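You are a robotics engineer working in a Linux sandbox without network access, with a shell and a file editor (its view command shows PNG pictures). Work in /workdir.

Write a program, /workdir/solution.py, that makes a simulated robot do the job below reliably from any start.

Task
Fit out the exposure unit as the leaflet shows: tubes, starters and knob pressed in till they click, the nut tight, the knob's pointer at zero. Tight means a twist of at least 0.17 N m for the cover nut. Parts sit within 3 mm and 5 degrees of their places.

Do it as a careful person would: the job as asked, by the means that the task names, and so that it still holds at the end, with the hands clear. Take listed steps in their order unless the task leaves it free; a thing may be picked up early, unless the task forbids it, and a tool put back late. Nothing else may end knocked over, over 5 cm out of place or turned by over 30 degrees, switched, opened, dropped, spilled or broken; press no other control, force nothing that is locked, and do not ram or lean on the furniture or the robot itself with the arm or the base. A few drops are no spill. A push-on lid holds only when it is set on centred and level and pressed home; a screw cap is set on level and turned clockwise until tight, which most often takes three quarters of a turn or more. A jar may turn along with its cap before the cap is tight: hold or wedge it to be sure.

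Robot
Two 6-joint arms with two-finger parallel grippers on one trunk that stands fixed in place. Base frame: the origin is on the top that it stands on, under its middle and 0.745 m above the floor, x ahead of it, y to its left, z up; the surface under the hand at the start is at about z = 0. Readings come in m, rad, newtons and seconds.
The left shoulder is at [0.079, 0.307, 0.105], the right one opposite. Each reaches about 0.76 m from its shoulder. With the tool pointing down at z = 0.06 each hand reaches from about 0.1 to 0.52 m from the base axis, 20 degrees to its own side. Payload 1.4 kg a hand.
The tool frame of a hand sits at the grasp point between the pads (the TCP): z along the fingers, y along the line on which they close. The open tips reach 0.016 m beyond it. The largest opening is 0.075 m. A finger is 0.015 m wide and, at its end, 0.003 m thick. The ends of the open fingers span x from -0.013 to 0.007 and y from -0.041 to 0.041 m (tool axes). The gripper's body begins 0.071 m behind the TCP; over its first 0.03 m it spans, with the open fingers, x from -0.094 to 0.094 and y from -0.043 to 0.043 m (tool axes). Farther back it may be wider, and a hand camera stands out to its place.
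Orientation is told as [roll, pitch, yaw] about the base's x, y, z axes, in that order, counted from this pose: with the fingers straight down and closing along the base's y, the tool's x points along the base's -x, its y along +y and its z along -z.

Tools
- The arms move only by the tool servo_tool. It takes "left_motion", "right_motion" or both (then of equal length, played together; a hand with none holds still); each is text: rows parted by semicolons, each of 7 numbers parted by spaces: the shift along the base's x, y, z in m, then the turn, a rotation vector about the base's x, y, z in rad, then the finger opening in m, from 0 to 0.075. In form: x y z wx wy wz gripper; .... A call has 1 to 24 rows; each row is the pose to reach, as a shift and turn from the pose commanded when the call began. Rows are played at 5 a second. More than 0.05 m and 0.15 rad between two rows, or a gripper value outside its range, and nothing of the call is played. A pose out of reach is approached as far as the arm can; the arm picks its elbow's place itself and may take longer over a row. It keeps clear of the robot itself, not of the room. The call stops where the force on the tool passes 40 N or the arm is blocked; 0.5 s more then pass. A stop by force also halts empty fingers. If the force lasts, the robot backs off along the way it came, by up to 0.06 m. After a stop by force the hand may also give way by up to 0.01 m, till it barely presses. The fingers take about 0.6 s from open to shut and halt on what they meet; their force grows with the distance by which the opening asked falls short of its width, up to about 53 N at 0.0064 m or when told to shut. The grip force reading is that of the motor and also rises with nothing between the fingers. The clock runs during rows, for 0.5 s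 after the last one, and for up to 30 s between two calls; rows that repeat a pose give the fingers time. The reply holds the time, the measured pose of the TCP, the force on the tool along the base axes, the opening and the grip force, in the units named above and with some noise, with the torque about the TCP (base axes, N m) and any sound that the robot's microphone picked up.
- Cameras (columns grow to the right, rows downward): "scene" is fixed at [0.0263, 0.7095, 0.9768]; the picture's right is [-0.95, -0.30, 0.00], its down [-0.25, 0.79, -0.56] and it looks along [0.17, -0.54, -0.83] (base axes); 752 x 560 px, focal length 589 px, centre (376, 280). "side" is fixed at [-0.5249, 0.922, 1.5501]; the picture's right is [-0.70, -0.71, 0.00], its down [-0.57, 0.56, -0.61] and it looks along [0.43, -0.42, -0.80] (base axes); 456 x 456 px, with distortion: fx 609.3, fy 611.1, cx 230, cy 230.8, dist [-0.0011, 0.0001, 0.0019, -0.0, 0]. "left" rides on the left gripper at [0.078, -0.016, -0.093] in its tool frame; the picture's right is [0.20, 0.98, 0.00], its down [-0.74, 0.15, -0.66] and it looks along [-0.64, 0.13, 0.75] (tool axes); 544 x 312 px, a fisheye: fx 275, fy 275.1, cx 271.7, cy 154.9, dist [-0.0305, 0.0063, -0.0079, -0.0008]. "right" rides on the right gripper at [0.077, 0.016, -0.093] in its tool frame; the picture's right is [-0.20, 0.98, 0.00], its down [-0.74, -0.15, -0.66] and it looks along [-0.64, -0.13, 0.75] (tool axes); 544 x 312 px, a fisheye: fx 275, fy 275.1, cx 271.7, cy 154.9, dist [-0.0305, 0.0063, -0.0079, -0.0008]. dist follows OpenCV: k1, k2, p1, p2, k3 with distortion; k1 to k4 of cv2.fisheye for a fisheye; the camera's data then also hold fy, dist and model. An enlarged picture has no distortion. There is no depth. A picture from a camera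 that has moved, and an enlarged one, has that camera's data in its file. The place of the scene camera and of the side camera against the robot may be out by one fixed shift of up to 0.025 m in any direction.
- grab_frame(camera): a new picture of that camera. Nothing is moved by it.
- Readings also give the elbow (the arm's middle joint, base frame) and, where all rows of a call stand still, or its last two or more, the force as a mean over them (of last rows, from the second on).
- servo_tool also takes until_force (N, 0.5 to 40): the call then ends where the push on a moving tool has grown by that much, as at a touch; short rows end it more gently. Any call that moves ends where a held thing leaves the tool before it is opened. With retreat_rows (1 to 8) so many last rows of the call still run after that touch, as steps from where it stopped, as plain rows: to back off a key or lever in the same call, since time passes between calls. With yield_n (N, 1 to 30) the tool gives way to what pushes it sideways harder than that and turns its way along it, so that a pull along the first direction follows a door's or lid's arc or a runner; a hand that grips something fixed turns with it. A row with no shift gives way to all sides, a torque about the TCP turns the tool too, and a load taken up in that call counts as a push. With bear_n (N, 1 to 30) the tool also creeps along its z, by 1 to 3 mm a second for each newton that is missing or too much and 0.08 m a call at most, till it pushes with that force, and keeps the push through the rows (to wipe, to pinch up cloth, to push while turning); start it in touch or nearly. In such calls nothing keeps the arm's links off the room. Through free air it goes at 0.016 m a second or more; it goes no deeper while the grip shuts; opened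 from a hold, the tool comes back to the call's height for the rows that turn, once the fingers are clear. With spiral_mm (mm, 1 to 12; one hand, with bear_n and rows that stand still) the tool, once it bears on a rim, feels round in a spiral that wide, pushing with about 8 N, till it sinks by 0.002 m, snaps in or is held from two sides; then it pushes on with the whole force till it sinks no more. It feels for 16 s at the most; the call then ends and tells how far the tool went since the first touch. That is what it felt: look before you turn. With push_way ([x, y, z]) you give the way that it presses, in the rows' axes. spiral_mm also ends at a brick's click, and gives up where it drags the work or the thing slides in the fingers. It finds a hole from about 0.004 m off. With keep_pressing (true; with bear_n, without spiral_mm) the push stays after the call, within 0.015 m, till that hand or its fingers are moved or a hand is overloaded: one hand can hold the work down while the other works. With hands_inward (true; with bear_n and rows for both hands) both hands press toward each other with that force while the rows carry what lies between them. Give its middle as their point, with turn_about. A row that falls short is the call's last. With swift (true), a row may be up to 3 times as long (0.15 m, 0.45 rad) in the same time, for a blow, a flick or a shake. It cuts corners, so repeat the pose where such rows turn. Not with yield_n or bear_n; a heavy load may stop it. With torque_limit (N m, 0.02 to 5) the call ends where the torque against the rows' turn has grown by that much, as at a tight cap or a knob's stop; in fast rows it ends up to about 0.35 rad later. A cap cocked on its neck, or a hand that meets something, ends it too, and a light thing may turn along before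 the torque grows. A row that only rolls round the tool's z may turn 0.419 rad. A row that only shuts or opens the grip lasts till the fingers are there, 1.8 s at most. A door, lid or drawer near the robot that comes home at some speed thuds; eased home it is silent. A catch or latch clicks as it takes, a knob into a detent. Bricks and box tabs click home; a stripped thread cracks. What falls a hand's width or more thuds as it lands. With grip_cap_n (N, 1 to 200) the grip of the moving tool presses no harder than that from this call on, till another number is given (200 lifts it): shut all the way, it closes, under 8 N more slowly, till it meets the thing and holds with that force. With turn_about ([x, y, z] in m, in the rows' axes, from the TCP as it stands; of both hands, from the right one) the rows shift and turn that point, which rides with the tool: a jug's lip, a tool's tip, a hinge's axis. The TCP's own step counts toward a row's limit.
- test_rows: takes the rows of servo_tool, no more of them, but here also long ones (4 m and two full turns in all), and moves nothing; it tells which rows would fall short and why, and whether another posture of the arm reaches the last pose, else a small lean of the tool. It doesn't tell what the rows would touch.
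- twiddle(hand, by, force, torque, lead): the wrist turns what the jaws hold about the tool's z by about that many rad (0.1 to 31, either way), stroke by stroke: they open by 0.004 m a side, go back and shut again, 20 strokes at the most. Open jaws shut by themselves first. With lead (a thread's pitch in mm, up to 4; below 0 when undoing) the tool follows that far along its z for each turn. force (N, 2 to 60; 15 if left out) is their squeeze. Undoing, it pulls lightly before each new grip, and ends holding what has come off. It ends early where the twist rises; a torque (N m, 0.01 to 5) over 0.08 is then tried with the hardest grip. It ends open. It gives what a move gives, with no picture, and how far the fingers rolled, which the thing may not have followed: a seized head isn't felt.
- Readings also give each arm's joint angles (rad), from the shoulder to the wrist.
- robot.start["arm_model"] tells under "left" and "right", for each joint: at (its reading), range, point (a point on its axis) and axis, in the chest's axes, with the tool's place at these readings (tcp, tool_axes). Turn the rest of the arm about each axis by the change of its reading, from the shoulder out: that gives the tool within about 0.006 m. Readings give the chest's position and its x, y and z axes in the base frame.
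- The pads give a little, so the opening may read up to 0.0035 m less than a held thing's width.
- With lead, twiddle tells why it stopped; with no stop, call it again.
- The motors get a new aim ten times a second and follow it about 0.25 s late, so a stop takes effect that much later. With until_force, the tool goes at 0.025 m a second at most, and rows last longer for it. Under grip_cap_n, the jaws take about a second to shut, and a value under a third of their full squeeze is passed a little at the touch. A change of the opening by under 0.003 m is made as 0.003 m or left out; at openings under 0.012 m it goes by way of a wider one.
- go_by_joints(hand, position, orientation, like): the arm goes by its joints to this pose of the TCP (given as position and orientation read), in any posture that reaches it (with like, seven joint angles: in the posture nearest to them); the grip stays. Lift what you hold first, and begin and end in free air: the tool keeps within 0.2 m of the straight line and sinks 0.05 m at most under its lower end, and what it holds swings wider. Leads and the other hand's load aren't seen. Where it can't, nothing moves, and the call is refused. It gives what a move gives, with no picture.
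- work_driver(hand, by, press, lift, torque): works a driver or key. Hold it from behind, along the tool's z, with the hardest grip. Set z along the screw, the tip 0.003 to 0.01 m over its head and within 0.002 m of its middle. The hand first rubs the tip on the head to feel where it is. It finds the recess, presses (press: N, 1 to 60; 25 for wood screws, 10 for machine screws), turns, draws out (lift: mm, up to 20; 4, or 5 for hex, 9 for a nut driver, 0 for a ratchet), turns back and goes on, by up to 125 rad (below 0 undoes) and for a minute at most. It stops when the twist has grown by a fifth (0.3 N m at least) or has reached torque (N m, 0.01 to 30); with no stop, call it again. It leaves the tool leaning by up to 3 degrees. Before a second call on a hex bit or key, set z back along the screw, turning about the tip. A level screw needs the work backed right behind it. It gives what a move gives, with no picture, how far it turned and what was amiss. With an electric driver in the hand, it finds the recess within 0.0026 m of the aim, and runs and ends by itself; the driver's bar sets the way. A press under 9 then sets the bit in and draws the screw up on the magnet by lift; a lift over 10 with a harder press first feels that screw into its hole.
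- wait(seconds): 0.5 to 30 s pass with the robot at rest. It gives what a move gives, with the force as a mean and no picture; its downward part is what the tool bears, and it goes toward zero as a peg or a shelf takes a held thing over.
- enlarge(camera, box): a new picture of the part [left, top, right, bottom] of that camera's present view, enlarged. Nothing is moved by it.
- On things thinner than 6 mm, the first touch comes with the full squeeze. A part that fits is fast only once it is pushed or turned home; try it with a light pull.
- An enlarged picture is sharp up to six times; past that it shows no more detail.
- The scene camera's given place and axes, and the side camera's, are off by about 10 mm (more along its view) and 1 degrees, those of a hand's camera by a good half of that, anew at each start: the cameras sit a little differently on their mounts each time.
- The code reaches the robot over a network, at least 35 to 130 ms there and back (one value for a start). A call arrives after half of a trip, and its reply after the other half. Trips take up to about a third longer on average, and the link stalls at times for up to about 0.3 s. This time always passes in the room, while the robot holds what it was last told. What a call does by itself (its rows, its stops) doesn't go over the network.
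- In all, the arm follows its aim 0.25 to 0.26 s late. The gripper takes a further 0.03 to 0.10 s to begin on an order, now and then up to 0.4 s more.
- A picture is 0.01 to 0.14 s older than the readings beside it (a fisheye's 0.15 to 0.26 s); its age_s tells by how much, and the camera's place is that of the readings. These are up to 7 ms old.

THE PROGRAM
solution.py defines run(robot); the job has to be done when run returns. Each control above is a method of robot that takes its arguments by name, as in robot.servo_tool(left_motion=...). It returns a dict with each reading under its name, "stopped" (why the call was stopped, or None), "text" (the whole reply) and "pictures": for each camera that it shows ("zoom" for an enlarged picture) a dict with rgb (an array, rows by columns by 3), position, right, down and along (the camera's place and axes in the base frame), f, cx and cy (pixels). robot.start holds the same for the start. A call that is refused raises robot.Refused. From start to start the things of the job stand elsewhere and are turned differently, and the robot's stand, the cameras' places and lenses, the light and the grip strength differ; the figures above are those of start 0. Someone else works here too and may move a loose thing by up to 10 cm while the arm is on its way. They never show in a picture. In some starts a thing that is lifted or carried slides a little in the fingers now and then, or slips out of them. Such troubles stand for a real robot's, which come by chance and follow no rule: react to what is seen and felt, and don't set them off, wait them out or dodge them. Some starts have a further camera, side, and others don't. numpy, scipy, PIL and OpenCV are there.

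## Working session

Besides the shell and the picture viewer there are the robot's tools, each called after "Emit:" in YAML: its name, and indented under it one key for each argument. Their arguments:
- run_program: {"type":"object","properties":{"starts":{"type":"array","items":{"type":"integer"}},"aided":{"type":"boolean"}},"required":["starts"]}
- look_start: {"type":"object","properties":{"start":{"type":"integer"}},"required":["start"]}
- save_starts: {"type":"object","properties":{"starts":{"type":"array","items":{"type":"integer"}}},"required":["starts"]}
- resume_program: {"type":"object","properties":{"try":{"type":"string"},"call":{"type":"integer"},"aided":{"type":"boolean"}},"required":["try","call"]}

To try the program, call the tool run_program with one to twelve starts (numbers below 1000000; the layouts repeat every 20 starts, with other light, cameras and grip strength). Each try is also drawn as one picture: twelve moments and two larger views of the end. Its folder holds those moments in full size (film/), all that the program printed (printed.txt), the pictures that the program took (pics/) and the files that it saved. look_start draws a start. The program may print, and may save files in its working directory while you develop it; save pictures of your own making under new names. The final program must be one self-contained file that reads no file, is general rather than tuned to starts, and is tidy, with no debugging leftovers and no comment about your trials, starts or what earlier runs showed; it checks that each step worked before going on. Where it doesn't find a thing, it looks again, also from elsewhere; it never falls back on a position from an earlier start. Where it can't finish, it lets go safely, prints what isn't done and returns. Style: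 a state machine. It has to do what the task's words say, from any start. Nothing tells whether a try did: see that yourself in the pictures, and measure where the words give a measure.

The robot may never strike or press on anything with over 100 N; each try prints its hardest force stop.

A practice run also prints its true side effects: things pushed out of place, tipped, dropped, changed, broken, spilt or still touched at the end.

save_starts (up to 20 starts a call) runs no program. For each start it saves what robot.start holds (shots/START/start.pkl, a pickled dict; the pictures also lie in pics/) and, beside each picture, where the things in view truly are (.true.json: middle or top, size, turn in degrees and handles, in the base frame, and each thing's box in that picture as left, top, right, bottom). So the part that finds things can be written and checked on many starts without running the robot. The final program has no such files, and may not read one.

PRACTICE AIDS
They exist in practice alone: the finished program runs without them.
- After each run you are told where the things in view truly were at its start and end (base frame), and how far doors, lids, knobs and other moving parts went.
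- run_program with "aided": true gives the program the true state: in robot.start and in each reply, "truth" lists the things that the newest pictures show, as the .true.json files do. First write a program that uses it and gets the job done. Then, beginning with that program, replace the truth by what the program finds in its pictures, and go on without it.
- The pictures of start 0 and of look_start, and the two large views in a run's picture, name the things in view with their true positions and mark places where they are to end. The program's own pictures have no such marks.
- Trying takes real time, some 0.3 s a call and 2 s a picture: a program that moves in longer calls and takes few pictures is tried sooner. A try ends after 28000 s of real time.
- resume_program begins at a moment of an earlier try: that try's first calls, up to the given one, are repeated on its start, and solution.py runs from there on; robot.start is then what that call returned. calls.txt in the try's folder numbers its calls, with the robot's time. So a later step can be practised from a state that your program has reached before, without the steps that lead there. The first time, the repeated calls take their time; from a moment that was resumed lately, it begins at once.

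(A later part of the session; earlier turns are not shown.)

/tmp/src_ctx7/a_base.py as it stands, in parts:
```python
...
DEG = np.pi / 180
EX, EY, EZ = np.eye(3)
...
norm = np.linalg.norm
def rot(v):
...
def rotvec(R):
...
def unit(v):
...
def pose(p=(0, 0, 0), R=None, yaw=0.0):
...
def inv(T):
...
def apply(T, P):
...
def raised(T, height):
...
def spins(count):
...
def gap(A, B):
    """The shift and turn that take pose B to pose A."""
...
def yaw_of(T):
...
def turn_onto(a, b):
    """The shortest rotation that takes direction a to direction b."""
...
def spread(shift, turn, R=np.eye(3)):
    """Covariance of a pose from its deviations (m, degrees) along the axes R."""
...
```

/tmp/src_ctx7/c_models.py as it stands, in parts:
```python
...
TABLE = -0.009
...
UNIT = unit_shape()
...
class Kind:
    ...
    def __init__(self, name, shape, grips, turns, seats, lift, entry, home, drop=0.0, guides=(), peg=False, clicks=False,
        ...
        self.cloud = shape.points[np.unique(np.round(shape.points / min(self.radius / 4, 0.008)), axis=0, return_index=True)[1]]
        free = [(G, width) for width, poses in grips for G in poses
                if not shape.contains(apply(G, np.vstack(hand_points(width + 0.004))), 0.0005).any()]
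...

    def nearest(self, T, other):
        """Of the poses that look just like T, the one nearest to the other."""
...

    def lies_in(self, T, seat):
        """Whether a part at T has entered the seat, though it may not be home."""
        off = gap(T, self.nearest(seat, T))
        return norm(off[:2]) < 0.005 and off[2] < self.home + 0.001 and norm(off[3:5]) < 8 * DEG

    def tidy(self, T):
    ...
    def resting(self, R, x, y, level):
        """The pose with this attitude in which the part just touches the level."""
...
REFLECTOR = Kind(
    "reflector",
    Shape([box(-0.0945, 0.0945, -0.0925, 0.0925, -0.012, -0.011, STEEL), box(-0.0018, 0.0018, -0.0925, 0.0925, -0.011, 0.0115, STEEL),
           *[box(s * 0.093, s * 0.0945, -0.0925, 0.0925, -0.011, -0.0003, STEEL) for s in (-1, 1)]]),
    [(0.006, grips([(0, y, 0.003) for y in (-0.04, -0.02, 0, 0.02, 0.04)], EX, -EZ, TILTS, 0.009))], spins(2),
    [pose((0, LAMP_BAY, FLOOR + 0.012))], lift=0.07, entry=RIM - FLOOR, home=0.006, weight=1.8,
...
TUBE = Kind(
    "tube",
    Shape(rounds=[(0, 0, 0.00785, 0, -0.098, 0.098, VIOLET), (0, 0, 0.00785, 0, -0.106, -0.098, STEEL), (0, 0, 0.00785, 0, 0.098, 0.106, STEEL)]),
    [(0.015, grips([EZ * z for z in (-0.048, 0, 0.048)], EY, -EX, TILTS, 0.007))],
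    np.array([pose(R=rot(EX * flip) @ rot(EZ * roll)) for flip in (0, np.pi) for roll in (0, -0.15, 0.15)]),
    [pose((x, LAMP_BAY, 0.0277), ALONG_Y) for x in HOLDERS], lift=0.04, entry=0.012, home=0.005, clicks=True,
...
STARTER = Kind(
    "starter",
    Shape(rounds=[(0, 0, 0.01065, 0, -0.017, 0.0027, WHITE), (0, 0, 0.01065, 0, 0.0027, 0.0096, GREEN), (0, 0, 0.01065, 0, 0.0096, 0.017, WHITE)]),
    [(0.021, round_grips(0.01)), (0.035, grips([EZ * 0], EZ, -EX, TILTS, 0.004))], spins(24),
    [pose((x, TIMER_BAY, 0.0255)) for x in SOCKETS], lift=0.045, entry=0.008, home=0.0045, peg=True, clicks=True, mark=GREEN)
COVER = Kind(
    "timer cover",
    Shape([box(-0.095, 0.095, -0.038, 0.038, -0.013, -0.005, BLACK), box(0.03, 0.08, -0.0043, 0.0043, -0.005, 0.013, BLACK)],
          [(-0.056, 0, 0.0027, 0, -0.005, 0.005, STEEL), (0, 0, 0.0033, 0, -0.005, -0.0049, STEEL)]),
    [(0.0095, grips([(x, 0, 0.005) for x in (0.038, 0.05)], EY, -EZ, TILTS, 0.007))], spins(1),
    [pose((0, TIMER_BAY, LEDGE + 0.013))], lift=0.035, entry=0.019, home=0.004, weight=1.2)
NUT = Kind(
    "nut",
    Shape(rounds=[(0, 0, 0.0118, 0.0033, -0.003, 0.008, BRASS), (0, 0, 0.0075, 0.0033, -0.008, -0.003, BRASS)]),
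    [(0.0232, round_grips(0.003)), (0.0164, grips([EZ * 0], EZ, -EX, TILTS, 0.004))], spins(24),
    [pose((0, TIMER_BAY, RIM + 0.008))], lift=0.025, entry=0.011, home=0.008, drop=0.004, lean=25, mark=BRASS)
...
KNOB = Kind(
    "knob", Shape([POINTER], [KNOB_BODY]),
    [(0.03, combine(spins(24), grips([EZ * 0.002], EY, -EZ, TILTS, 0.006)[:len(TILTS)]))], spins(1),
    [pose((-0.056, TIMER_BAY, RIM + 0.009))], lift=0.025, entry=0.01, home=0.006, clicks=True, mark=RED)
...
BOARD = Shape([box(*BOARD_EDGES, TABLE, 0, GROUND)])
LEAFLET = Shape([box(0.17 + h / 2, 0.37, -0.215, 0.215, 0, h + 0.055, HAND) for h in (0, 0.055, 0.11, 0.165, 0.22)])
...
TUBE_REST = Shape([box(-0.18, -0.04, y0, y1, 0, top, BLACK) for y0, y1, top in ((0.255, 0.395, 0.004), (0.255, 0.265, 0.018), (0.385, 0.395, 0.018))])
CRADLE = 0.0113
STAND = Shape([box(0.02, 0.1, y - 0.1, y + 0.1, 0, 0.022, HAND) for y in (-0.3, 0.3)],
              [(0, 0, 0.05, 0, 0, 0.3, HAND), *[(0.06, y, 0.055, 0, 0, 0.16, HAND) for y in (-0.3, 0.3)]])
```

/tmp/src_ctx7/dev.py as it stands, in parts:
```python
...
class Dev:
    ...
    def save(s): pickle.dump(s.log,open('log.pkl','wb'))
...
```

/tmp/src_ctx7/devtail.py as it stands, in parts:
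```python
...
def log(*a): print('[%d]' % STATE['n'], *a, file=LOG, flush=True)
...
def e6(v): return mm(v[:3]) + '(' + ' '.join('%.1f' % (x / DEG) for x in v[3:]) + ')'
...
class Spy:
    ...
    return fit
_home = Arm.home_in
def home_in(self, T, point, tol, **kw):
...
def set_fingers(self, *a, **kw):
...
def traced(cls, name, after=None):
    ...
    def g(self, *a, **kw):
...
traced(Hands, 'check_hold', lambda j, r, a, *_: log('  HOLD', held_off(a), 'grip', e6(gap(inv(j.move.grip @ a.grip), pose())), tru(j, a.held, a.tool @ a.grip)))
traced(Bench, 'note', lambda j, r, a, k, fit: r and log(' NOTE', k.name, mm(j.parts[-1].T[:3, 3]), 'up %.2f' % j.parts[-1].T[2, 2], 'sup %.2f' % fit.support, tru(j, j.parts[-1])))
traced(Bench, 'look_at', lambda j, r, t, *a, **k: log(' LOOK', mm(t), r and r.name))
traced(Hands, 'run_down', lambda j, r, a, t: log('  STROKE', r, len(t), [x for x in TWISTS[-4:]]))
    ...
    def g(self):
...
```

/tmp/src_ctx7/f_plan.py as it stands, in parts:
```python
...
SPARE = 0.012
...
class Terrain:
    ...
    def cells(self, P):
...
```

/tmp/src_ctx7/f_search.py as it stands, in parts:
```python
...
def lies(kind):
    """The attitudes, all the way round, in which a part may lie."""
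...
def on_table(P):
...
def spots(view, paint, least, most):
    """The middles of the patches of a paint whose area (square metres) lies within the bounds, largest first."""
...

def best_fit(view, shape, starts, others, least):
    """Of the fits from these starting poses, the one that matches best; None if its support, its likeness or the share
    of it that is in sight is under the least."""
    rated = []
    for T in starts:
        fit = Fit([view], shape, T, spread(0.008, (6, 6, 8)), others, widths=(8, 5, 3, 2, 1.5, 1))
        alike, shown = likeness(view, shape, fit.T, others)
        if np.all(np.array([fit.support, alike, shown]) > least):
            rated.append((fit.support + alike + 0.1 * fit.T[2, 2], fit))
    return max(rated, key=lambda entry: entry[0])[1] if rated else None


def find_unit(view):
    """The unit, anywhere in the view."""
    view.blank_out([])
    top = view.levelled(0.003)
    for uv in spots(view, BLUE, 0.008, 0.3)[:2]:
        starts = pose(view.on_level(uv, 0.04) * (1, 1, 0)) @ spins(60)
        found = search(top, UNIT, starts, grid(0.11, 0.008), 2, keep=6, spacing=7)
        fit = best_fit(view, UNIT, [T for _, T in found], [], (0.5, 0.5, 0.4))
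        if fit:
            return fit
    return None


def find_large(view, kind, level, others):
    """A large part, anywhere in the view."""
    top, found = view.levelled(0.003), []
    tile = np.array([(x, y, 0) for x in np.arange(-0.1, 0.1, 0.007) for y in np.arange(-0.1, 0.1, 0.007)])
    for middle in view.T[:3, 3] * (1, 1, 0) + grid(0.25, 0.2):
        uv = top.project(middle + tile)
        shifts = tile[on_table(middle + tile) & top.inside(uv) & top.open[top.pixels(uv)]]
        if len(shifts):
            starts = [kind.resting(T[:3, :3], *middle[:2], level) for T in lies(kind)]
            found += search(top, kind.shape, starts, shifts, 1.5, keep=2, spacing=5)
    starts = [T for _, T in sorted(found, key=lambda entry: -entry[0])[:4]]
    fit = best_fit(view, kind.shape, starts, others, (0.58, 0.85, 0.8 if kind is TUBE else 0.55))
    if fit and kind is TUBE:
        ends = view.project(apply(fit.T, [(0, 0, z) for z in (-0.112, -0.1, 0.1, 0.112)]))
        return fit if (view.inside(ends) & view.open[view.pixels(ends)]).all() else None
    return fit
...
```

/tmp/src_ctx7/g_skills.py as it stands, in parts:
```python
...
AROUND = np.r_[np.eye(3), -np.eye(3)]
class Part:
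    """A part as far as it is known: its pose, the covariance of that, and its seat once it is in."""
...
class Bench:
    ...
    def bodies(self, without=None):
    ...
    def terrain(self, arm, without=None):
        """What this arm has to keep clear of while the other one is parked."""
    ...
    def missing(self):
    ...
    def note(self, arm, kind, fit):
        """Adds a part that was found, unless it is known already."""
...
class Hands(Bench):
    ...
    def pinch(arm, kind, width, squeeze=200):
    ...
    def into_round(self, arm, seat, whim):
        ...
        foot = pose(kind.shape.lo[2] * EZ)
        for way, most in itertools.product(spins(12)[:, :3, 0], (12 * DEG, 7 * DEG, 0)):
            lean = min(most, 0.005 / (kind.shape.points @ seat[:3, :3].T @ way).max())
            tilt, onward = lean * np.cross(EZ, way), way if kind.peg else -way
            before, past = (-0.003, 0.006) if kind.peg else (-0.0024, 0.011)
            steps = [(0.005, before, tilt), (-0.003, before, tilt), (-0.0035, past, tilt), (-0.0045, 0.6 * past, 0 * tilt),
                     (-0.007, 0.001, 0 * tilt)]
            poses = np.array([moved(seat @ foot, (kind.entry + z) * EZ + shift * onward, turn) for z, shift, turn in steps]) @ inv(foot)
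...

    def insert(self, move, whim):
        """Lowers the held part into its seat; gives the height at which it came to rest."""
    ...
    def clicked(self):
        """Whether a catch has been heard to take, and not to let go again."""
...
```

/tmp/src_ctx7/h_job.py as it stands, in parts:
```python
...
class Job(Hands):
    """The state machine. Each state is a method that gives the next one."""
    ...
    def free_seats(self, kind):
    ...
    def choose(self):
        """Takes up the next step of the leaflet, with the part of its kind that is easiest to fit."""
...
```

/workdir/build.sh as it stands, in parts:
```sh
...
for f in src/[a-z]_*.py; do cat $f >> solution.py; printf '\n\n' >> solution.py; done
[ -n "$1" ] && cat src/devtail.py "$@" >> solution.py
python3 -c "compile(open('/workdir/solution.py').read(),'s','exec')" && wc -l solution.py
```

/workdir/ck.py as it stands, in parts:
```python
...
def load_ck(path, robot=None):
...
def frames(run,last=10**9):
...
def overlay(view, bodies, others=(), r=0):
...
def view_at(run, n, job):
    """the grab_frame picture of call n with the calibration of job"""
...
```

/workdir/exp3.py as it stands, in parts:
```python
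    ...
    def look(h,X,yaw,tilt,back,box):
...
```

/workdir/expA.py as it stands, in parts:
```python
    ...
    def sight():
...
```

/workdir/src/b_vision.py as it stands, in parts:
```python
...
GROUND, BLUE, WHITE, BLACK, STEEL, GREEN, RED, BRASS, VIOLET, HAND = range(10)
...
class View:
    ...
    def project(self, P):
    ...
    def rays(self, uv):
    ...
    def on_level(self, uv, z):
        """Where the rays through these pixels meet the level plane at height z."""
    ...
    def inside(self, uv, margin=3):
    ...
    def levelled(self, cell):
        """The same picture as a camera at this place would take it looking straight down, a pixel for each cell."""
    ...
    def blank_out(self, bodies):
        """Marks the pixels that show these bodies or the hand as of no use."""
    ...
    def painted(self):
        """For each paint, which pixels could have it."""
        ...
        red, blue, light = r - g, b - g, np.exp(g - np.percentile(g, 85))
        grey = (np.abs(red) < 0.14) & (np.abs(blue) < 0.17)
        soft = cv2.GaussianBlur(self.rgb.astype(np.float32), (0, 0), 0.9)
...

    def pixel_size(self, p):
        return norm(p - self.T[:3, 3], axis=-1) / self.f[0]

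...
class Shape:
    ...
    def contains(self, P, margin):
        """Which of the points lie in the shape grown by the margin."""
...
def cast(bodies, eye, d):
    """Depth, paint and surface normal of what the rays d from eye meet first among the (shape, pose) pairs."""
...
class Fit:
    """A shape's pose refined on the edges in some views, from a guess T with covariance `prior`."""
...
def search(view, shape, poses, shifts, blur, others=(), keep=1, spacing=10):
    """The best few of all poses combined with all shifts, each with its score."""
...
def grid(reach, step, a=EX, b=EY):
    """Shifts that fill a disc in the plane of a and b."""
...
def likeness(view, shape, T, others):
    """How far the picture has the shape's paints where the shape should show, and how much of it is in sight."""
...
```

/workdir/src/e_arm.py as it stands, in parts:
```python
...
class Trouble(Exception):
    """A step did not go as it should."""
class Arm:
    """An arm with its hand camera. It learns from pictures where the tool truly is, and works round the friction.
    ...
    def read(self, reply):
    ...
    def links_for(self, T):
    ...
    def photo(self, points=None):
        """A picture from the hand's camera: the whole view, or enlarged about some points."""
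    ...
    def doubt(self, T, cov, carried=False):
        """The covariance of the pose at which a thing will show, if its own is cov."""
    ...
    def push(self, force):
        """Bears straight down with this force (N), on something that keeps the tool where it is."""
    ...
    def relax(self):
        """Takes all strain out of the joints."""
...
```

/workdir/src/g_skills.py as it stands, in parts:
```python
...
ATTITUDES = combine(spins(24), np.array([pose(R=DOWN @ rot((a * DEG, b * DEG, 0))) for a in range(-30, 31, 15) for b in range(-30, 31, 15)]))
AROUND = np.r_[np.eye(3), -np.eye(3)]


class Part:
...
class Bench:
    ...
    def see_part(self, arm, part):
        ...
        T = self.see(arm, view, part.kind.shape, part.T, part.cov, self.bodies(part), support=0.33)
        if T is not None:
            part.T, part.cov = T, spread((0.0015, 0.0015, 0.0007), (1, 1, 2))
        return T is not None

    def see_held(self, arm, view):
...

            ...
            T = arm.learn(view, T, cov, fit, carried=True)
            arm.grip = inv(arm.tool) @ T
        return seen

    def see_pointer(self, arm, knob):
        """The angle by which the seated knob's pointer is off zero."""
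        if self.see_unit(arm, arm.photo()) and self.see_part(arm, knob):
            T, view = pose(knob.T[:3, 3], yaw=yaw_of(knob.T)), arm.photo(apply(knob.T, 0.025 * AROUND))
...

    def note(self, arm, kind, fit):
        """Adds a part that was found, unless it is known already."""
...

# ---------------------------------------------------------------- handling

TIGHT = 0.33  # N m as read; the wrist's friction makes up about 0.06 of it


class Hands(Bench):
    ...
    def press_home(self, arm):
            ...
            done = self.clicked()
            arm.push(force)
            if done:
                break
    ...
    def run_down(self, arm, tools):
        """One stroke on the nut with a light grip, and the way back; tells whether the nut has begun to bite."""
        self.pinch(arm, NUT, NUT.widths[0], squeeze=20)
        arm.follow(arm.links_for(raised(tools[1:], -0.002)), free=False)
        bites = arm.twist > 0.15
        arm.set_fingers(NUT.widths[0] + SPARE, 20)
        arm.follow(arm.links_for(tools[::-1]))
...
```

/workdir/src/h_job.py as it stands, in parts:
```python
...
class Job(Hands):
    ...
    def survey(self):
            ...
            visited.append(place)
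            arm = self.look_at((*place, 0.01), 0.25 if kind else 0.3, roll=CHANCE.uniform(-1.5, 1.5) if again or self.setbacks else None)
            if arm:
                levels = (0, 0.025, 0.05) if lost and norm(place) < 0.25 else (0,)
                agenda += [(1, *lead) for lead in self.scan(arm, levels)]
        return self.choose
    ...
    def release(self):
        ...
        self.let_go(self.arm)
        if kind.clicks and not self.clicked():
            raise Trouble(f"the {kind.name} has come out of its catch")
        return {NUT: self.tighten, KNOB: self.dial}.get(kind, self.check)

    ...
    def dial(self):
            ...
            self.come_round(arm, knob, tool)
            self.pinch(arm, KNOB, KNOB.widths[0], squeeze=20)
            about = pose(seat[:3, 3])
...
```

```bash
cd /workdir; cat > ed.py <<'E'
def sub(f,a,b):
    f='/workdir/src/'+f; s=open(f).read(); assert s.count(a)==1,(f,s.count(a),a); open(f,'w').write(s.replace(a,b))
def between(f,a,b,new):
    f='/workdir/src/'+f; s=open(f).read(); i=s.index(a); j=s.index(b,i) if b else len(s); open(f,'w').write(s[:i]+new+s[j:])
E
python3 - <<'E'
from ed import *
between('b_vision.py','        grey = (np.abs(red) < 0.14)','    def pixel_size','''        grey = (np.abs(red + 0.02) < 0.08) & (np.abs(blue - 0.025) < 0.11)
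        soft = cv2.GaussianBlur(self.rgb.astype(np.float32), (0, 0), 0.9)
        lead = soft[..., 1:2] - soft + 128
        greener = np.minimum(lead - cv2.medianBlur(np.clip(lead, 0, 255).astype(np.uint8), 25), lead - 126)[..., ::2].min(2) > 5
        return {BLUE: (red < -0.08) & (blue > 0.1), WHITE: (red > -0.2) & (red < 0.4) & (np.abs(blue) < 0.17),
                BLACK: grey & (light < 0.75), STEEL: grey | (light > 1.3), GREEN: (red < -0.25) & (blue < -0.08) | greener,
                RED: red > 0.5, VIOLET: (blue > 0.12) & (red > -0.06), BRASS: (blue < -0.3 - red) & (red > -0.05) & (red < 0.45)}

''')
sub('c_models.py','''        free = [(G, width)''','''        if weight > 1:
            underside = np.mgrid[shape.lo[0]:shape.hi[0]:0.018, shape.lo[1]:shape.hi[1]:0.018, shape.lo[2]:0:1]
            self.cloud = np.vstack([self.cloud, underside.reshape(3, -1).T])
        free = [(G, width)''')
sub('c_models.py','''    def lies_in(self, T, seat):
        """Whether a part at T has entered the seat, though it may not be home."""
        off = gap(T, self.nearest(seat, T))
        return norm(off[:2]) < 0.005 and off[2] < self.home + 0.001 and norm(off[3:5]) < 8 * DEG
''','''    def lies_in(self, T, seat):
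        """Whether a part at T has entered the seat, though it may not be home."""
        off = gap(T, self.nearest(seat, T))
        return norm(off[:2]) < 0.005 and -0.008 < off[2] < self.home + 0.002 and norm(off[3:5]) < 8 * DEG
''')
between('f_search.py','def best_fit',None,'''def best_fit(view, shape, starts, others, least):
    """Of the fits from these starting poses, the one that matches best; None if its support, its likeness or the share
    of it that is in sight is under the least."""
    rated = []
    for T in starts:
        fit = Fit([view], shape, T, spread(0.008, (6, 6, 8)), others, widths=(8, 5, 3, 2, 1.5, 1))
        alike, fit.shown = likeness(view, shape, fit.T, others)
        if np.all(np.array([fit.support, alike, fit.shown]) > least):
            rated.append((fit.support + alike + 0.1 * fit.T[2, 2], fit))
    return max(rated, key=lambda entry: entry[0])[1] if rated else None


def find_unit(view):
    """The unit, anywhere in the view, with its front toward the robot."""
    view.blank_out([])
    top = view.levelled(0.003)
    for uv in spots(view, BLUE, 0.008, 0.3)[:2]:
        middle = view.on_level(uv, 0.04)[:2]
        starts = [pose((*middle, z), yaw=yaw * DEG) for yaw in range(-48, 49, 6) for z in (-0.02, 0, 0.02)]
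        found = search(top, UNIT, starts, grid(0.11, 0.008), 2, keep=6, spacing=7)
        fit = best_fit(view, UNIT, [T for _, T in found], [], (0.5, 0.5, 0.4))
        if fit:
            return fit
    return None


def find_large(view, kind, level, others):
    """A large part, anywhere in the view; it may be only partly in sight."""
    top, found = view.levelled(0.003), []
    tile = np.array([(x, y, 0) for x in np.arange(-0.1, 0.1, 0.007) for y in np.arange(-0.1, 0.1, 0.007)])
    for middle in view.T[:3, 3] * (1, 1, 0) + grid(0.25, 0.2):
        uv = top.project(middle + tile)
        shifts = tile[on_table(middle + tile) & top.inside(uv) & top.open[top.pixels(uv)]]
        if len(shifts):
            starts = [kind.resting(T[:3, :3], *middle[:2], level) for T in lies(kind)]
            found += search(top, kind.shape, starts, shifts, 1.5, keep=2, spacing=5)
    starts = [T for _, T in sorted(found, key=lambda entry: -entry[0])[:4]]
    return best_fit(view, kind.shape, starts, others, (0.56, 0.85, 0.5))


def find_small(view, kind, place, level, others):
    """A small part, in an enlarged view of its place."""
    starts = np.array([kind.resting(T[:3, :3], *place[:2], level) for T in lies(kind)])
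    upright, shifts = starts[:, 2, 2] > 0.5, grid(0.016, 0.0015)
    found = [T for chosen in (upright, ~upright) for _, T in search(view, kind.shape, starts[chosen], shifts, 4, others, 3, 5)]
    return best_fit(view, kind.shape, found, others, (0.5, 0.62, 0.7))


def in_sight(view, P, others):
    """The pixels of these points, and which of them the view shows."""
    eye, uv = view.T[:3, 3], view.project(P)
    depth = cast([*others, *view.cover], eye, unit(P - eye))[0]
    return view.pixels(uv), view.inside(uv) & (depth > norm(P - eye, axis=1) - 0.004)


def by_markings(view, kind, T, others):
    """The pose T put right where the outline leaves it in doubt: a tube slid to its caps, the cover turned to its dial."""
    if kind is TUBE:
        z, shifts = np.repeat(np.arange(-0.14, 0.14, 0.001), 3), np.arange(-0.03, 0.03, 0.001)
        facing = unit(apply(inv(T), view.T[:3, 3]) * (1, 1, 0))
        P = apply(T, z[:, None] * EZ + np.tile([0.0075 * rot(a * EZ) @ facing for a in (-0.5, 0, 0.5)], (len(z) // 3, 1)))
        pixels, shown = in_sight(view, P, others)
        violet, past = view.painted()[VIOLET][pixels], np.abs(z - shifts[:, None]) - 0.098
        weight = shown * np.minimum(norm(view.project(P + 0.001 * T[:3, 2]) - view.project(P), axis=1), 1.5) ** 2
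        wrong = ((past < 0) & ~violet | (past > 0) & (past < 0.007) & violet) @ weight + 1500 * np.abs(shifts)
        return T @ pose(shifts[wrong.argmin()] * EZ) if wrong.min() < wrong[len(shifts) // 2] - 8 else T
    if kind is COVER:
        dial = np.mgrid[-0.085:-0.02:0.0015, -0.032:0.032:0.0015, -0.005:0:1].reshape(3, -1).T
        contrasts = []
        for option in T @ spins(2):
            pixels, shown = in_sight(view, apply(option, dial[np.abs(dial[:, 1]) > 0.012]), others)
            light = view.channels[pixels][shown, 0]
            contrasts.append(np.percentile(light, 97) - np.percentile(light, 65) if shown.mean() > 0.5 else 25)
        return T @ spins(2)[int(contrasts[1] > contrasts[0] + 10)]
    return T


def settled(kind, T, eye, terrain):
    """The pose T, moved along the line of sight until the part rests on what is under it, and its covariance."""
    if any(kind.lies_in(T, seat) for seat in kind.seats):
        return T, spread(0.003, 3)
    up, rough = T[2, :3], T
    flat = EZ * np.sign(up[2]) if abs(up[2]) > 0.7 else unit(up * (1, 1, 0))
    for _ in range(2):
        levels = terrain.maps[0][terrain.cells(apply(T, kind.cloud))]
        if kind is TUBE and TUBE_REST.contains(apply(T, [(0, 0, -0.05), (0, 0, 0.05)]), 0.015).all():
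            levels = np.full(len(levels), CRADLE)
        share = np.mean(levels == levels.max())
        level = share > 0.6 and flat @ up > np.cos((20 if share > 0.95 and kind.mark else 5) * DEG)
        R = turn_onto(rough[:3, :3] @ flat, EZ) @ rough[:3, :3] if level else rough[:3, :3]
        z = (levels - kind.cloud @ R[2]).max()
        T = pose(eye + (T[:3, 3] - eye) * (z - eye[2]) / (T[2, 3] - eye[2]), R)
    if abs(z - rough[2, 3]) > 0.013:
        return rough, spread(0.005, 5)
    return T, spread((0.004, 0.004, 0.001), (1.5, 1.5, 4)) if level else spread(0.004, 5)
''')
sub('g_skills.py','''        if T is not None:
            part.T, part.cov = T, spread((0.0015, 0.0015, 0.0007), (1, 1, 2))
        return T is not None
''','''        if T is not None:
            part.T, part.cov = by_markings(view, part.kind, T, self.bodies(part)), spread((0.0015, 0.0015, 0.0007), (1, 1, 2))
        return T is not None and part.T[:3, 0] @ T[:3, 0] > 0
''')
sub('g_skills.py','''            arm.grip = inv(arm.tool) @ T
        return seen
''','''            arm.grip = inv(arm.tool) @ T
            if kind is TUBE:
                slide = inv(T) @ by_markings(view, kind, T, others)
                arm.grip, arm.taken = arm.grip @ slide, arm.taken @ slide
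        return seen
''')
between('g_skills.py','    def note(self','# ---------------------------------------------------------------- handling','''    def note(self, arm, view, kind, fit):
        """Adds a part that was found, unless it is known already."""
        T, cov = settled(kind, fit.T, view.T[:3, 3], self.terrain(arm))
        fresh = on_table(T[:3, 3]) and not self.known(kind, T[:3, 3], 0.014)
        if fresh:
            self.parts.append(Part(kind, by_markings(view, kind, T, self.bodies()), cov))
        return fresh

    def scan_for_large(self, arm, view, kind, level, sure):
        """Notes the parts of a large kind that are well in sight; gives the places of those that are not."""
        doubtful = []
        while kind in self.missing() and len(doubtful) < 2:
            known = [(part.kind.shape, part.T) for part in self.parts if part.seat is None or part.kind is kind]
            view.blank_out([(LEAFLET, pose()), (STAND, arm.base), *known, *doubtful] + [(UNIT, pose())] * (level == 0))
            fit = find_large(view, kind, level, self.bodies())
            if fit is None:
                break
            if fit.shown < sure or norm(fit.T[:3, 3] - view.T[:3, 3]) > NEAR:
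                doubtful.append((kind.shape, fit.T))
            elif not self.note(arm, view, kind, fit):
                break
        return [T[:2, 3] for _, T in doubtful]

    def scan_for_small(self, arm, view, kind):
        """Notes the parts of a small kind that a closer picture confirms; gives the places of the other likely spots."""
        view.blank_out([(LEAFLET, pose()), (STAND, arm.base), *[(part.kind.shape, part.T) for part in self.parts if part.kind.mark]])
        eye, leads = view.T[:3, 3], []
        for uv in spots(view, kind.mark, 2.5e-5, 1.5e-3)[:6]:
            ray = view.rays(uv)
            level = max(eye[2] + ray[2] * cast([*self.bodies(), (BOARD, pose())], eye, ray[None])[0][0], TABLE)
            place = view.on_level(uv, level + 0.014)
            if kind in self.missing() and on_table(place) and not self.known(kind, place):
                closer = norm(place - eye) < NEAR and arm.photo(place + 0.036 * AROUND)
                fit = closer and find_small(closer, kind, place, level, self.bodies())
                if fit:
                    self.note(arm, closer, kind, fit)
                else:
                    leads.append(place[:2])
        return leads

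    def scan(self, arm, levels, sure):
        """Looks for the missing parts from where the arm is; gives the places that deserve a closer look."""
        view, leads = arm.photo(), []
        for kind in reversed(self.missing()):
            if kind.mark:
                leads += [(kind, place) for place in self.scan_for_small(arm, view, kind)]
            else:
                leads += [(kind, place) for level in levels for place in self.scan_for_large(arm, view, kind, level, sure)]
        return leads


''')
sub('g_skills.py','''AROUND = np.r_[np.eye(3), -np.eye(3)]
''','''AROUND = np.r_[np.eye(3), -np.eye(3)]
NEAR = 0.42
''')
sub('g_skills.py','''            arm.push(force)
            if done:''','''            arm.push(force)
            if done and force > 15:''')
sub('g_skills.py','''        self.pinch(arm, NUT, NUT.widths[0], squeeze=20)
        arm.follow(arm.links_for(raised(tools[1:], -0.002)), free=False)
        bites = arm.twist > 0.15
        arm.set_fingers(NUT.widths[0] + SPARE, 20)''','''        self.pinch(arm, NUT, NUT.widths[0], LIGHT)
        arm.follow(arm.links_for(raised(tools[1:], -0.002)), free=False)
        bites = arm.twist > 0.115
        arm.set_fingers(NUT.widths[0] + SPARE, LIGHT)''')
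sub('g_skills.py','''TIGHT = 0.33  # N m as read; the wrist's friction makes up about 0.06 of it
''','''TIGHT = 0.33  # N m as read; the wrist's friction makes up about 0.06 of it
LIGHT = 25  # N; a grip that slips before it can do harm
''')
sub('h_job.py','KNOB.widths[0], squeeze=20)','KNOB.widths[0], LIGHT)')
sub('h_job.py','''        if kind.clicks and not self.clicked():
            raise Trouble(f"the {kind.name} has come out of its catch")
''','''        if kind.clicks and not self.clicked():
            return self.choose
''')
sub('h_job.py','''0.25 if kind else 0.3, roll''','''0.25 if kind and kind.mark else 0.3, roll''')
sub('h_job.py','self.scan(arm, levels)]','self.scan(arm, levels, sure=0.6 if kind and again else 0.78)]')
sub('devtail.py',"lambda j, r, a, k, fit: r and log(' NOTE', k.name, mm(j.parts[-1].T[:3, 3]), 'up %.2f' % j.parts[-1].T[2, 2], 'sup %.2f' % fit.support,","lambda j, r, a, v, k, fit: r and log(' NOTE', k.name, mm(j.parts[-1].T[:3, 3]), 'up %.2f' % j.parts[-1].T[2, 2], 'sup %.2f shown %.2f' % (fit.support, fit.shown),")
sub('devtail.py',"traced(Bench, 'look_at'","traced(Bench, 'scan', lambda j, r, *a, **k: r and log('  LEADS', [(k.name, mm(p)) for k, p in r]))\ntraced(Bench, 'look_at'")
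sub('devtail.py',"_home = Arm.home_in","""_marks = by_markings
def by_markings(view, kind, T, others):
    T2 = _marks(view, kind, T, others)
    if not np.allclose(T, T2): log('  MARKS', kind.name, e6(gap(T2, T)))
    return T2
_home = Arm.home_in""")
E
cat > /tmp/v.py <<'E'
exec(open('/workdir/ck.py').read())
mm=lambda v:'(' + ' '.join('%.0f' % (x * 1000) for x in np.ravel(v)) + ')'
for s in map(int,sys.argv[1:]):
    run=f'/workdir/runs/013_start{s}'; ck=sorted(glob.glob(run+'/ck_*choose.pkl'))[0]; last=int(ck.split('ck_')[1][:4])
    job,_,_=load_ck(ck); old=job.parts; job.parts=[p for p in old if p.kind.mark]; print('START',s,[(p.kind.name,mm(p.T[:3,3])) for p in old if not p.kind.mark])
    for n in frames(run,last)[7:]:
        a,v=view_at(run,n,job); t0=time.time(); k0=len(job.parts); leads=[]
        for kind in reversed(job.missing()):
            if not kind.mark: leads+=[(kind.name,mm(p)) for p in job.scan_for_large(a,v,kind,0,0.78)]
        v.blank_out([(LEAFLET, pose()), (STAND, a.base)]); sp=[]
        for kind in (STARTER,NUT,KNOB):
            pl=[v.on_level(uv,0.014) for uv in spots(v,kind.mark,2.5e-5,1.5e-3)]; pl=[p for p in pl if on_table(p)]
            sp.append('%d/%d'%(sum(job.known(kind,p[:2],0.03) for p in pl),len(pl)))
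        print(' ',n,a.name,'%.0fs'%(time.time()-t0),sp,[(p.kind.name,mm(p.T[:3,3]),round(yaw_of(p.T)/DEG),round(p.cov[2,2]**.5*1000)) for p in job.parts[k0:]],'leads',leads)
        if not any(not k.mark for k in job.missing()): break
E
python3 /tmp/v.py 4 5 6 > /tmp/o1 2>&1 & python3 /tmp/v.py 7 12 19 > /tmp/o2 2>&1; wait; cat /tmp/o1 /tmp/o2
```

```text
START 4 [('reflector', '(160 -368 12)'), ('tube', '(-95 327 19)'), ('tube', '(-59 327 19)'), ('pane', '(79 340 9)'), ('timer cover', '(-186 -73 13)'), ('tube', '(-124 349 12)'), ('tube', '(-169 328 19)')]
  34 left 15s ['4/4', '1/1', '0/0'] [] leads [('reflector', '(158 -367)')]
  43 right 11s ['1/1', '0/0', '1/1'] [] leads []
  46 right 12s ['4/4', '1/1', '1/1'] [('reflector', '(156 -381 12)', -2, 1)] leads []
  48 right 7s ['3/3', '1/1', '1/1'] [] leads []
  52 left 14s ['0/1', '0/0', '0/0'] [('tube', '(-95 327 18)', -180, 1), ('tube', '(-59 327 18)', 1, 1), ('tube', '(-131 326 18)', -180, 1), ('tube', '(-168 325 18)', 0, 1)] leads []
  54 left 8s ['0/0', '0/0', '0/0'] [('pane', '(79 340 9)', 0, 1)] leads []
  57 right 3s ['0/0', '0/0', '1/1'] [('timer cover', '(-186 -73 13)', -92, 1)] leads []
START 5 [('reflector', '(109 -305 12)'), ('tube', '(-56 327 19)'), ('tube', '(-92 328 19)'), ('tube', '(-128 333 19)'), ('pane', '(155 400 9)')]
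  33 left 14s ['3/3', '1/1', '1/1'] [] leads []
  40 left 12s ['2/2', '1/1', '1/1'] [] leads []
  46 right 18s ['4/4', '1/1', '1/1'] [] leads [('reflector', '(110 -303)')]
  49 right 14s ['4/4', '1/1', '1/1'] [('timer cover', '(62 -219 13)', 0, 1)] leads [('reflector', '(86 -392)')]
  53 left 13s ['0/0', '0/0', '0/0'] [('tube', '(-56 328 18)', 0, 1), ('tube', '(-92 328 18)', 0, 1), ('tube', '(-128 326 18)', 0, 1), ('tube', '(-164 327 18)', 0, 1)] leads []
  55 left 10s ['0/0', '0/0', '0/0'] [] leads [('pane', '(154 400)'), ('pane', '(154 400)')]
  58 right 4s ['0/1', '1/1', '1/1'] [] leads []
  61 left 8s ['0/0', '0/0', '0/0'] [] leads []
  63 left 7s ['0/0', '0/0', '0/0'] [] leads []
  65 left 8s ['1/2', '0/0', '0/0'] [] leads [('reflector', '(143 370)')]
  67 left 5s ['0/0', '0/0', '0/0'] [] leads []
  69 left 5s ['0/0', '0/0', '0/0'] [('pane', '(155 400 9)', 164, 1)] leads []
  73 right 2s ['0/0', '0/0', '0/0'] [] leads []
  77 left 2s ['0/0', '0/0', '0/0'] [] leads []
  79 left 2s ['0/0', '0/0', '0/0'] [] leads []
  81 left 2s ['0/0', '0/0', '0/0'] [] leads []
  84 right 2s ['3/3', '1/1', '1/1'] [] leads []
  86 right 2s ['1/2', '0/0', '0/0'] [] leads []
  89 left 2s ['2/2', '0/0', '0/0'] [] leads []
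  91 left 3s ['3/3', '1/1', '1/1'] [('reflector', '(84 -395 12)', 74, 1)] leads []
START 6 [('reflector', '(123 -419 12)'), ('timer cover', '(60 -218 13)'), ('tube', '(-92 326 19)'), ('tube', '(-128 326 19)'), ('tube', '(-53 333 9)'), ('pane', '(112 366 9)')]
  34 left 12s ['3/3', '1/1', '1/1'] [] leads [('reflector', '(122 -418)')]
  41 left 9s ['3/3', '1/1', '1/1'] [] leads []
  46 right 11s ['3/3', '1/1', '1/1'] [('reflector', '(120 -419 12)', 144, 1)] leads []
  48 right 6s ['3/3', '1/1', '1/1'] [('timer cover', '(60 -218 13)', 0, 1)] leads []
  52 left 7s ['0/0', '0/0', '0/0'] [('tube', '(-92 326 18)', 0, 1), ('tube', '(-128 326 18)', 0, 1), ('tube', '(-56 327 18)', 180, 1), ('tube', '(-164 331 18)', 0, 1)] leads []
  54 left 3s ['0/0', '0/0', '0/0'] [('pane', '(112 366 9)', 86, 1)] leads []
START 7 [('timer cover', '(59 -218 13)'), ('reflector', '(102 -412 12)'), ('tube', '(-127 334 19)'), ('tube', '(-163 326 19)'), ('pane', '(118 383 9)'), ('tube', '(-91 332 19)'), ('tube', '(-49 328 19)')]
  34 left 15s ['4/5', '1/1', '1/1'] [('timer cover', '(59 -218 13)', 0, 1)] leads [('reflector', '(-103 -12)')]
  45 right 7s ['3/3', '1/1', '1/1'] [] leads []
  47 right 15s ['3/3', '0/0', '1/1'] [('reflector', '(102 -412 12)', 60, 1)] leads []
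  49 right 5s ['1/1', '1/1', '0/0'] [] leads []
  52 left 10s ['0/0', '0/0', '0/0'] [('tube', '(-164 327 18)', -180, 1), ('tube', '(-127 335 18)', 0, 1), ('tube', '(-91 328 18)', 180, 1)] leads [('tube', '(-54 334)')]
  54 left 8s ['0/0', '0/0', '0/0'] [('pane', '(118 383 9)', 107, 1)] leads [('tube', '(-59 327)'), ('tube', '(-59 364)')]
  57 right 2s ['0/1', '0/0', '0/0'] [] leads []
  60 right 1s ['0/0', '0/0', '0/0'] [] leads []
  64 left 2s ['0/1', '0/0', '0/0'] [('tube', '(-55 329 18)', 0, 1)] leads []
START 12 [('reflector', '(59 -401 13)'), ('timer cover', '(62 -217 13)'), ('pane', '(127 413 9)'), ('tube', '(-91 327 19)'), ('tube', '(-55 329 19)'), ('tube', '(-127 326 19)'), ('tube', '(-164 325 19)')]
  33 left 13s ['4/4', '1/1', '0/0'] [('reflector', '(59 -401 13)', 174, 5)] leads []
  42 right 8s ['3/3', '1/1', '1/1'] [] leads []
  45 right 9s ['4/4', '1/1', '1/1'] [] leads []
  47 right 9s ['1/1', '1/1', '0/0'] [('timer cover', '(62 -217 13)', 0, 1)] leads []
  50 left 10s ['0/0', '0/0', '0/0'] [('tube', '(-129 330 18)', -180, 1), ('tube', '(-165 329 18)', 0, 1), ('tube', '(-93 328 18)', -180, 1)] leads [('tube', '(-56 334)')]
  52 left 7s ['0/0', '0/0', '0/0'] [] leads [('pane', '(127 413)'), ('pane', '(127 413)')]
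  55 right 3s ['0/1', '0/0', '1/1'] [] leads []
  59 left 4s ['3/3', '1/1', '1/1'] [] leads []
  61 left 3s ['3/3', '1/1', '0/0'] [] leads []
  63 left 4s ['4/4', '1/1', '1/1'] [] leads []
  65 left 3s ['0/1', '0/0', '0/0'] [] leads []
  68 right 4s ['2/2', '0/0', '0/0'] [] leads []
  70 right 3s ['3/3', '1/1', '1/1'] [] leads []
  72 right 3s ['1/1', '1/1', '0/0'] [] leads []
  74 right 5s ['2/2', '1/1', '1/1'] [] leads []
  77 right 3s ['1/1', '0/0', '0/0'] [] leads []
  79 right 5s ['1/2', '0/0', '0/0'] [] leads []
  82 left 3s ['0/1', '0/0', '0/0'] [] leads []
  86 right 1s ['0/0', '0/0', '0/0'] [] leads []
  90 left 8s ['0/0', '0/0', '0/0'] [('tube', '(-55 329 18)', 0, 1)] leads [('pane', '(129 416)')]
  92 left 3s ['0/0', '0/0', '0/0'] [] leads []
  94 left 3s ['0/0', '0/0', '0/0'] [('pane', '(129 414 9)', 66, 1)] leads []
START 19 [('timer cover', '(-201 -222 14)'), ('reflector', '(86 -449 13)'), ('tube', '(-93 328 19)'), ('tube', '(-129 328 19)'), ('tube', '(-57 328 19)'), ('pane', '(125 403 9)'), ('tube', '(-166 321 19)')]
  33 left 12s ['3/3', '1/1', '0/0'] [('timer cover', '(-201 -222 13)', -76, 4)] leads [('reflector', '(86 -449)')]
  39 left 7s ['2/2', '1/1', '1/1'] [] leads []
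  44 right 8s ['4/4', '1/1', '1/1'] [('reflector', '(83 -446 14)', -2, 4)] leads []
  47 right 4s ['2/2', '1/1', '1/1'] [] leads []
  51 left 9s ['0/0', '0/0', '0/0'] [('tube', '(-93 328 18)', 0, 1), ('tube', '(-129 328 18)', 0, 1), ('tube', '(-57 328 18)', -180, 1), ('tube', '(-165 327 18)', 0, 1)] leads []
  53 left 3s ['0/0', '0/0', '0/0'] [('pane', '(125 403 9)', 18, 1)] leads []
```

```bash
cd /workdir; python3 - <<'E'
from ed import *
sub('f_search.py','''        z = (levels - kind.cloud @ R[2]).max()
''','''        z = kind.resting(R, 0, 0, levels.max())[2, 3] if level else (levels - kind.cloud @ R[2]).max()
''')
E
cat > /tmp/v2.py <<'E'
exec(open('/workdir/ck.py').read())
run=f'/workdir/runs/013_start4'; ck=sorted(glob.glob(run+'/ck_*choose.pkl'))[0]
job,_,_=load_ck(ck); old=job.parts; job.parts=[p for p in old if p.kind.mark]
a,v=view_at(run,46,job); v.blank_out([(UNIT,pose())]); f=find_large(v,REFLECTOR,0,job.bodies()); print(f.T[:3,3],f.support,f.shown,rotvec(f.T[:3,:3])/DEG)
T=pose((0.158,-0.367,0.012),yaw=-3*DEG); g=Fit([v],REFLECTOR.shape,T,spread(0.003,2),job.bodies(),widths=(3,1.5,1)); print(g.T[:3,3],g.support)
Image.fromarray(cv2.resize(overlay(v,[(REFLECTOR.shape,f.T,(255,0,255)),(REFLECTOR.shape,g.T,(0,255,0))]),None,fx=2,fy=2)).save('/tmp/a.png')
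E
python3 /tmp/v2.py
```

```text
[ 0.1547 -0.381   0.0156] 0.7332781578148774 0.8593004769475358 [ 1.299  -0.3622 -2.0668]
[ 0.1555 -0.3691  0.0144] 0.7662446210950001
```

View /tmp/a.png

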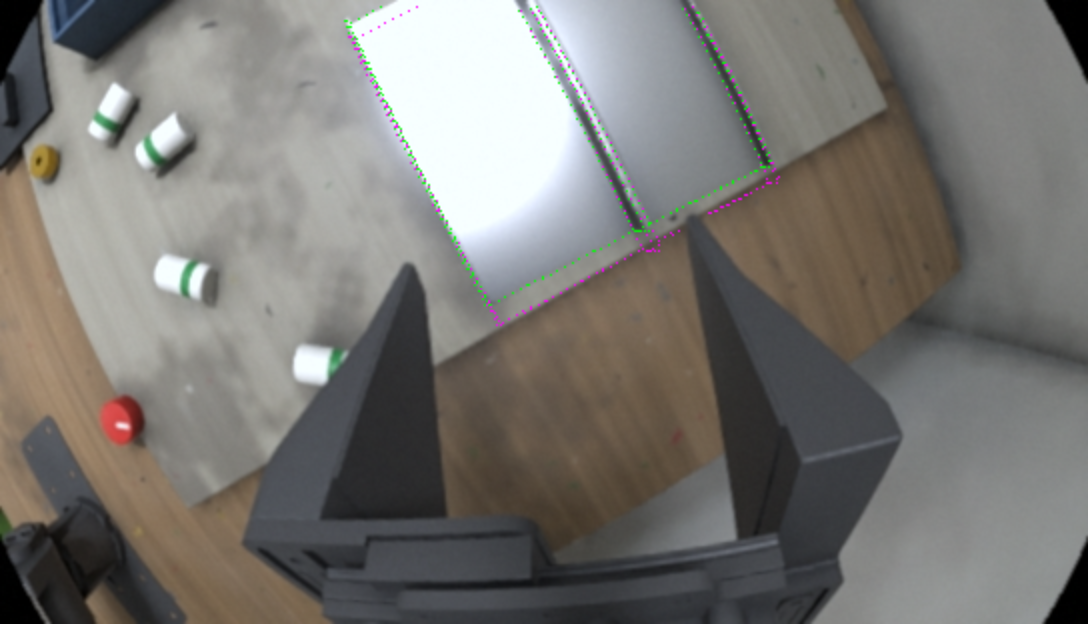

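```bash
cd /workdir; python3 - <<'E'
from ed import *
between('f_search.py','def by_markings','def settled','''def to_its_caps(view, T, others):
    """A tube's pose, slid along its axis to where the picture shows its coloured length."""
    z, shifts = np.repeat(np.arange(-0.14, 0.14, 0.001), 3), np.arange(-30, 31) * 0.001
    facing = unit(apply(inv(T), view.T[:3, 3]) * (1, 1, 0))
    P = apply(T, z[:, None] * EZ + np.tile([0.0075 * rot(a * EZ) @ facing for a in (-0.5, 0, 0.5)], (len(z) // 3, 1)))
    pixels, shown = in_sight(view, P, others)
    violet, past = view.painted()[VIOLET][pixels], np.abs(z - shifts[:, None]) - 0.098
    weight = shown * np.minimum(norm(view.project(P + 0.001 * T[:3, 2]) - view.project(P), axis=1), 1.5) ** 2
    wrong = ((past < 0) & ~violet | (past > 0) & (past < 0.007) & violet) @ weight + 500 * np.abs(shifts)
    return T @ pose(shifts[wrong.argmin()] * EZ) if wrong.min() < wrong[30] - 12 else T


def to_its_ends(view, T, others):
    """The reflector's pose, slid along its rib to where its ends match best."""
    fits = [Fit([view], REFLECTOR.shape, T @ pose(0.006 * k * EY), spread(0.002, 0.5), others, widths=(3, 1.5, 1)) for k in range(-3, 4)]
    best = max(fits, key=lambda fit: fit.support)
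    return T @ pose((inv(T) @ best.T)[1, 3] * EY) if best.support > fits[3].support + 0.025 else T


def to_its_dial(view, T, others):
    """The cover's pose, turned end for end if the dial's figures show at the other end."""
    dial, contrasts = np.mgrid[-0.085:-0.02:0.0015, -0.032:0.032:0.0015, -0.005:0:1].reshape(3, -1).T, []
    for option in T @ spins(2):
        pixels, shown = in_sight(view, apply(option, dial[np.abs(dial[:, 1]) > 0.012]), others)
        light = view.channels[pixels][shown, 0]
        contrasts.append(np.percentile(light, 97) - np.percentile(light, 65) if shown.mean() > 0.5 else 25)
    return T @ spins(2)[int(contrasts[1] > contrasts[0] + 10)]


def put_right(view, kind, T, others):
    """The pose T, corrected in what the long edges of a part leave in doubt."""
    remedy = {TUBE: to_its_caps, REFLECTOR: to_its_ends, COVER: to_its_dial}.get(kind)
    return remedy(view, T, others) if remedy else T


''')
sub('g_skills.py','''            if kind is TUBE:
                slide = inv(T) @ by_markings''','''            if kind is not COVER:
                slide = inv(T) @ by_markings''')
import re
for f in ('g_skills.py','devtail.py'):
    s=open('src/'+f).read(); open('src/'+f,'w').write(s.replace('by_markings','put_right'))
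sub('g_skills.py','''        for way, most in itertools.product(spins(12)[:, :3, 0], (12 * DEG, 7 * DEG, 0)):
            lean = min(most, 0.005 / (kind.shape.points @ seat[:3, :3].T @ way).max())
            tilt, onward = lean * np.cross(EZ, way), way if kind.peg else -way
            before, past = (-0.003, 0.006) if kind.peg else (-0.0024, 0.011)
            steps = [(0.005, before, tilt), (-0.003, before, tilt), (-0.0035, past, tilt), (-0.0045, 0.6 * past, 0 * tilt),
                     (-0.007, 0.001, 0 * tilt)]''','''        leans, before, past, deep = ((12, 7, 0), -0.003, 0.006, 0.003) if kind.peg else BORE
        for way, most in itertools.product(spins(12)[:, :3, 0], leans):
            lean = min(most * DEG, DIP / (kind.shape.points @ seat[:3, :3].T @ way).max())
            tilt, onward = lean * np.cross(EZ, way), way if kind.peg else -way
            steps = [(0.005, before, tilt), (-deep, before, tilt), (-deep - 0.0005, past, tilt), (-deep - 0.0015, 0.6 * past, 0 * tilt),
                     (-0.007, 0.001, 0 * tilt)]''')
sub('g_skills.py','LIGHT = 25','BORE, DIP = ((20, 13, 7), -0.0024, 0.011, 0.004), 0.008\nLIGHT = 25')
E
cat > expF.py <<'E'
SETS = dict(A=(((12, 7, 0), -0.0024, 0.011, 0.003), 0.005), B=(((20, 13, 7), -0.0024, 0.011, 0.0035), 0.008), C=(((20, 13, 7), -0.0015, 0.008, 0.007), 0.008))
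Job.next_kind = lambda self: next((k for k in (COVER, NUT, KNOB) if self.free_seats(k)), None)
_seat = Job.seat
def _grope(a, poses):
    for T in poses[:1], poses[1:2], poses[2:]:
        _g0(a, T)
_g0 = Arm.grope
def seat(self):
    global BORE, DIP
    kind = self.part.kind
    if kind.name not in STATE:
        STATE[kind.name] = 1
        for k in range(12):
            name = 'ABC'[k % 3]; BORE, DIP = SETS[name]
            if k in (3, 4, 5): Arm.grope = lambda a, poses: _grope(a, poses) if len(poses) == 5 else _g0(a, poses)
            h = self.insert(self.move, 3 * (k > 2)); Arm.grope = _g0
            log('TRIAL', kind.name, name, 'ok' if h < kind.home else 'FAIL', '%.1f' % (h * 1000))
            self.arm.relax(); self.arm.slide(raised(self.arm.tool, kind.lift - h), 0.04)
    BORE, DIP = SETS['B']
    return _seat(self)
Job.seat = seat
def tighten(self):
    self.part.seat = NUT.seats[0]; return self.choose
Job.tighten = tighten
E
./build.sh expF.py
```

```text
2081 solution.py
```

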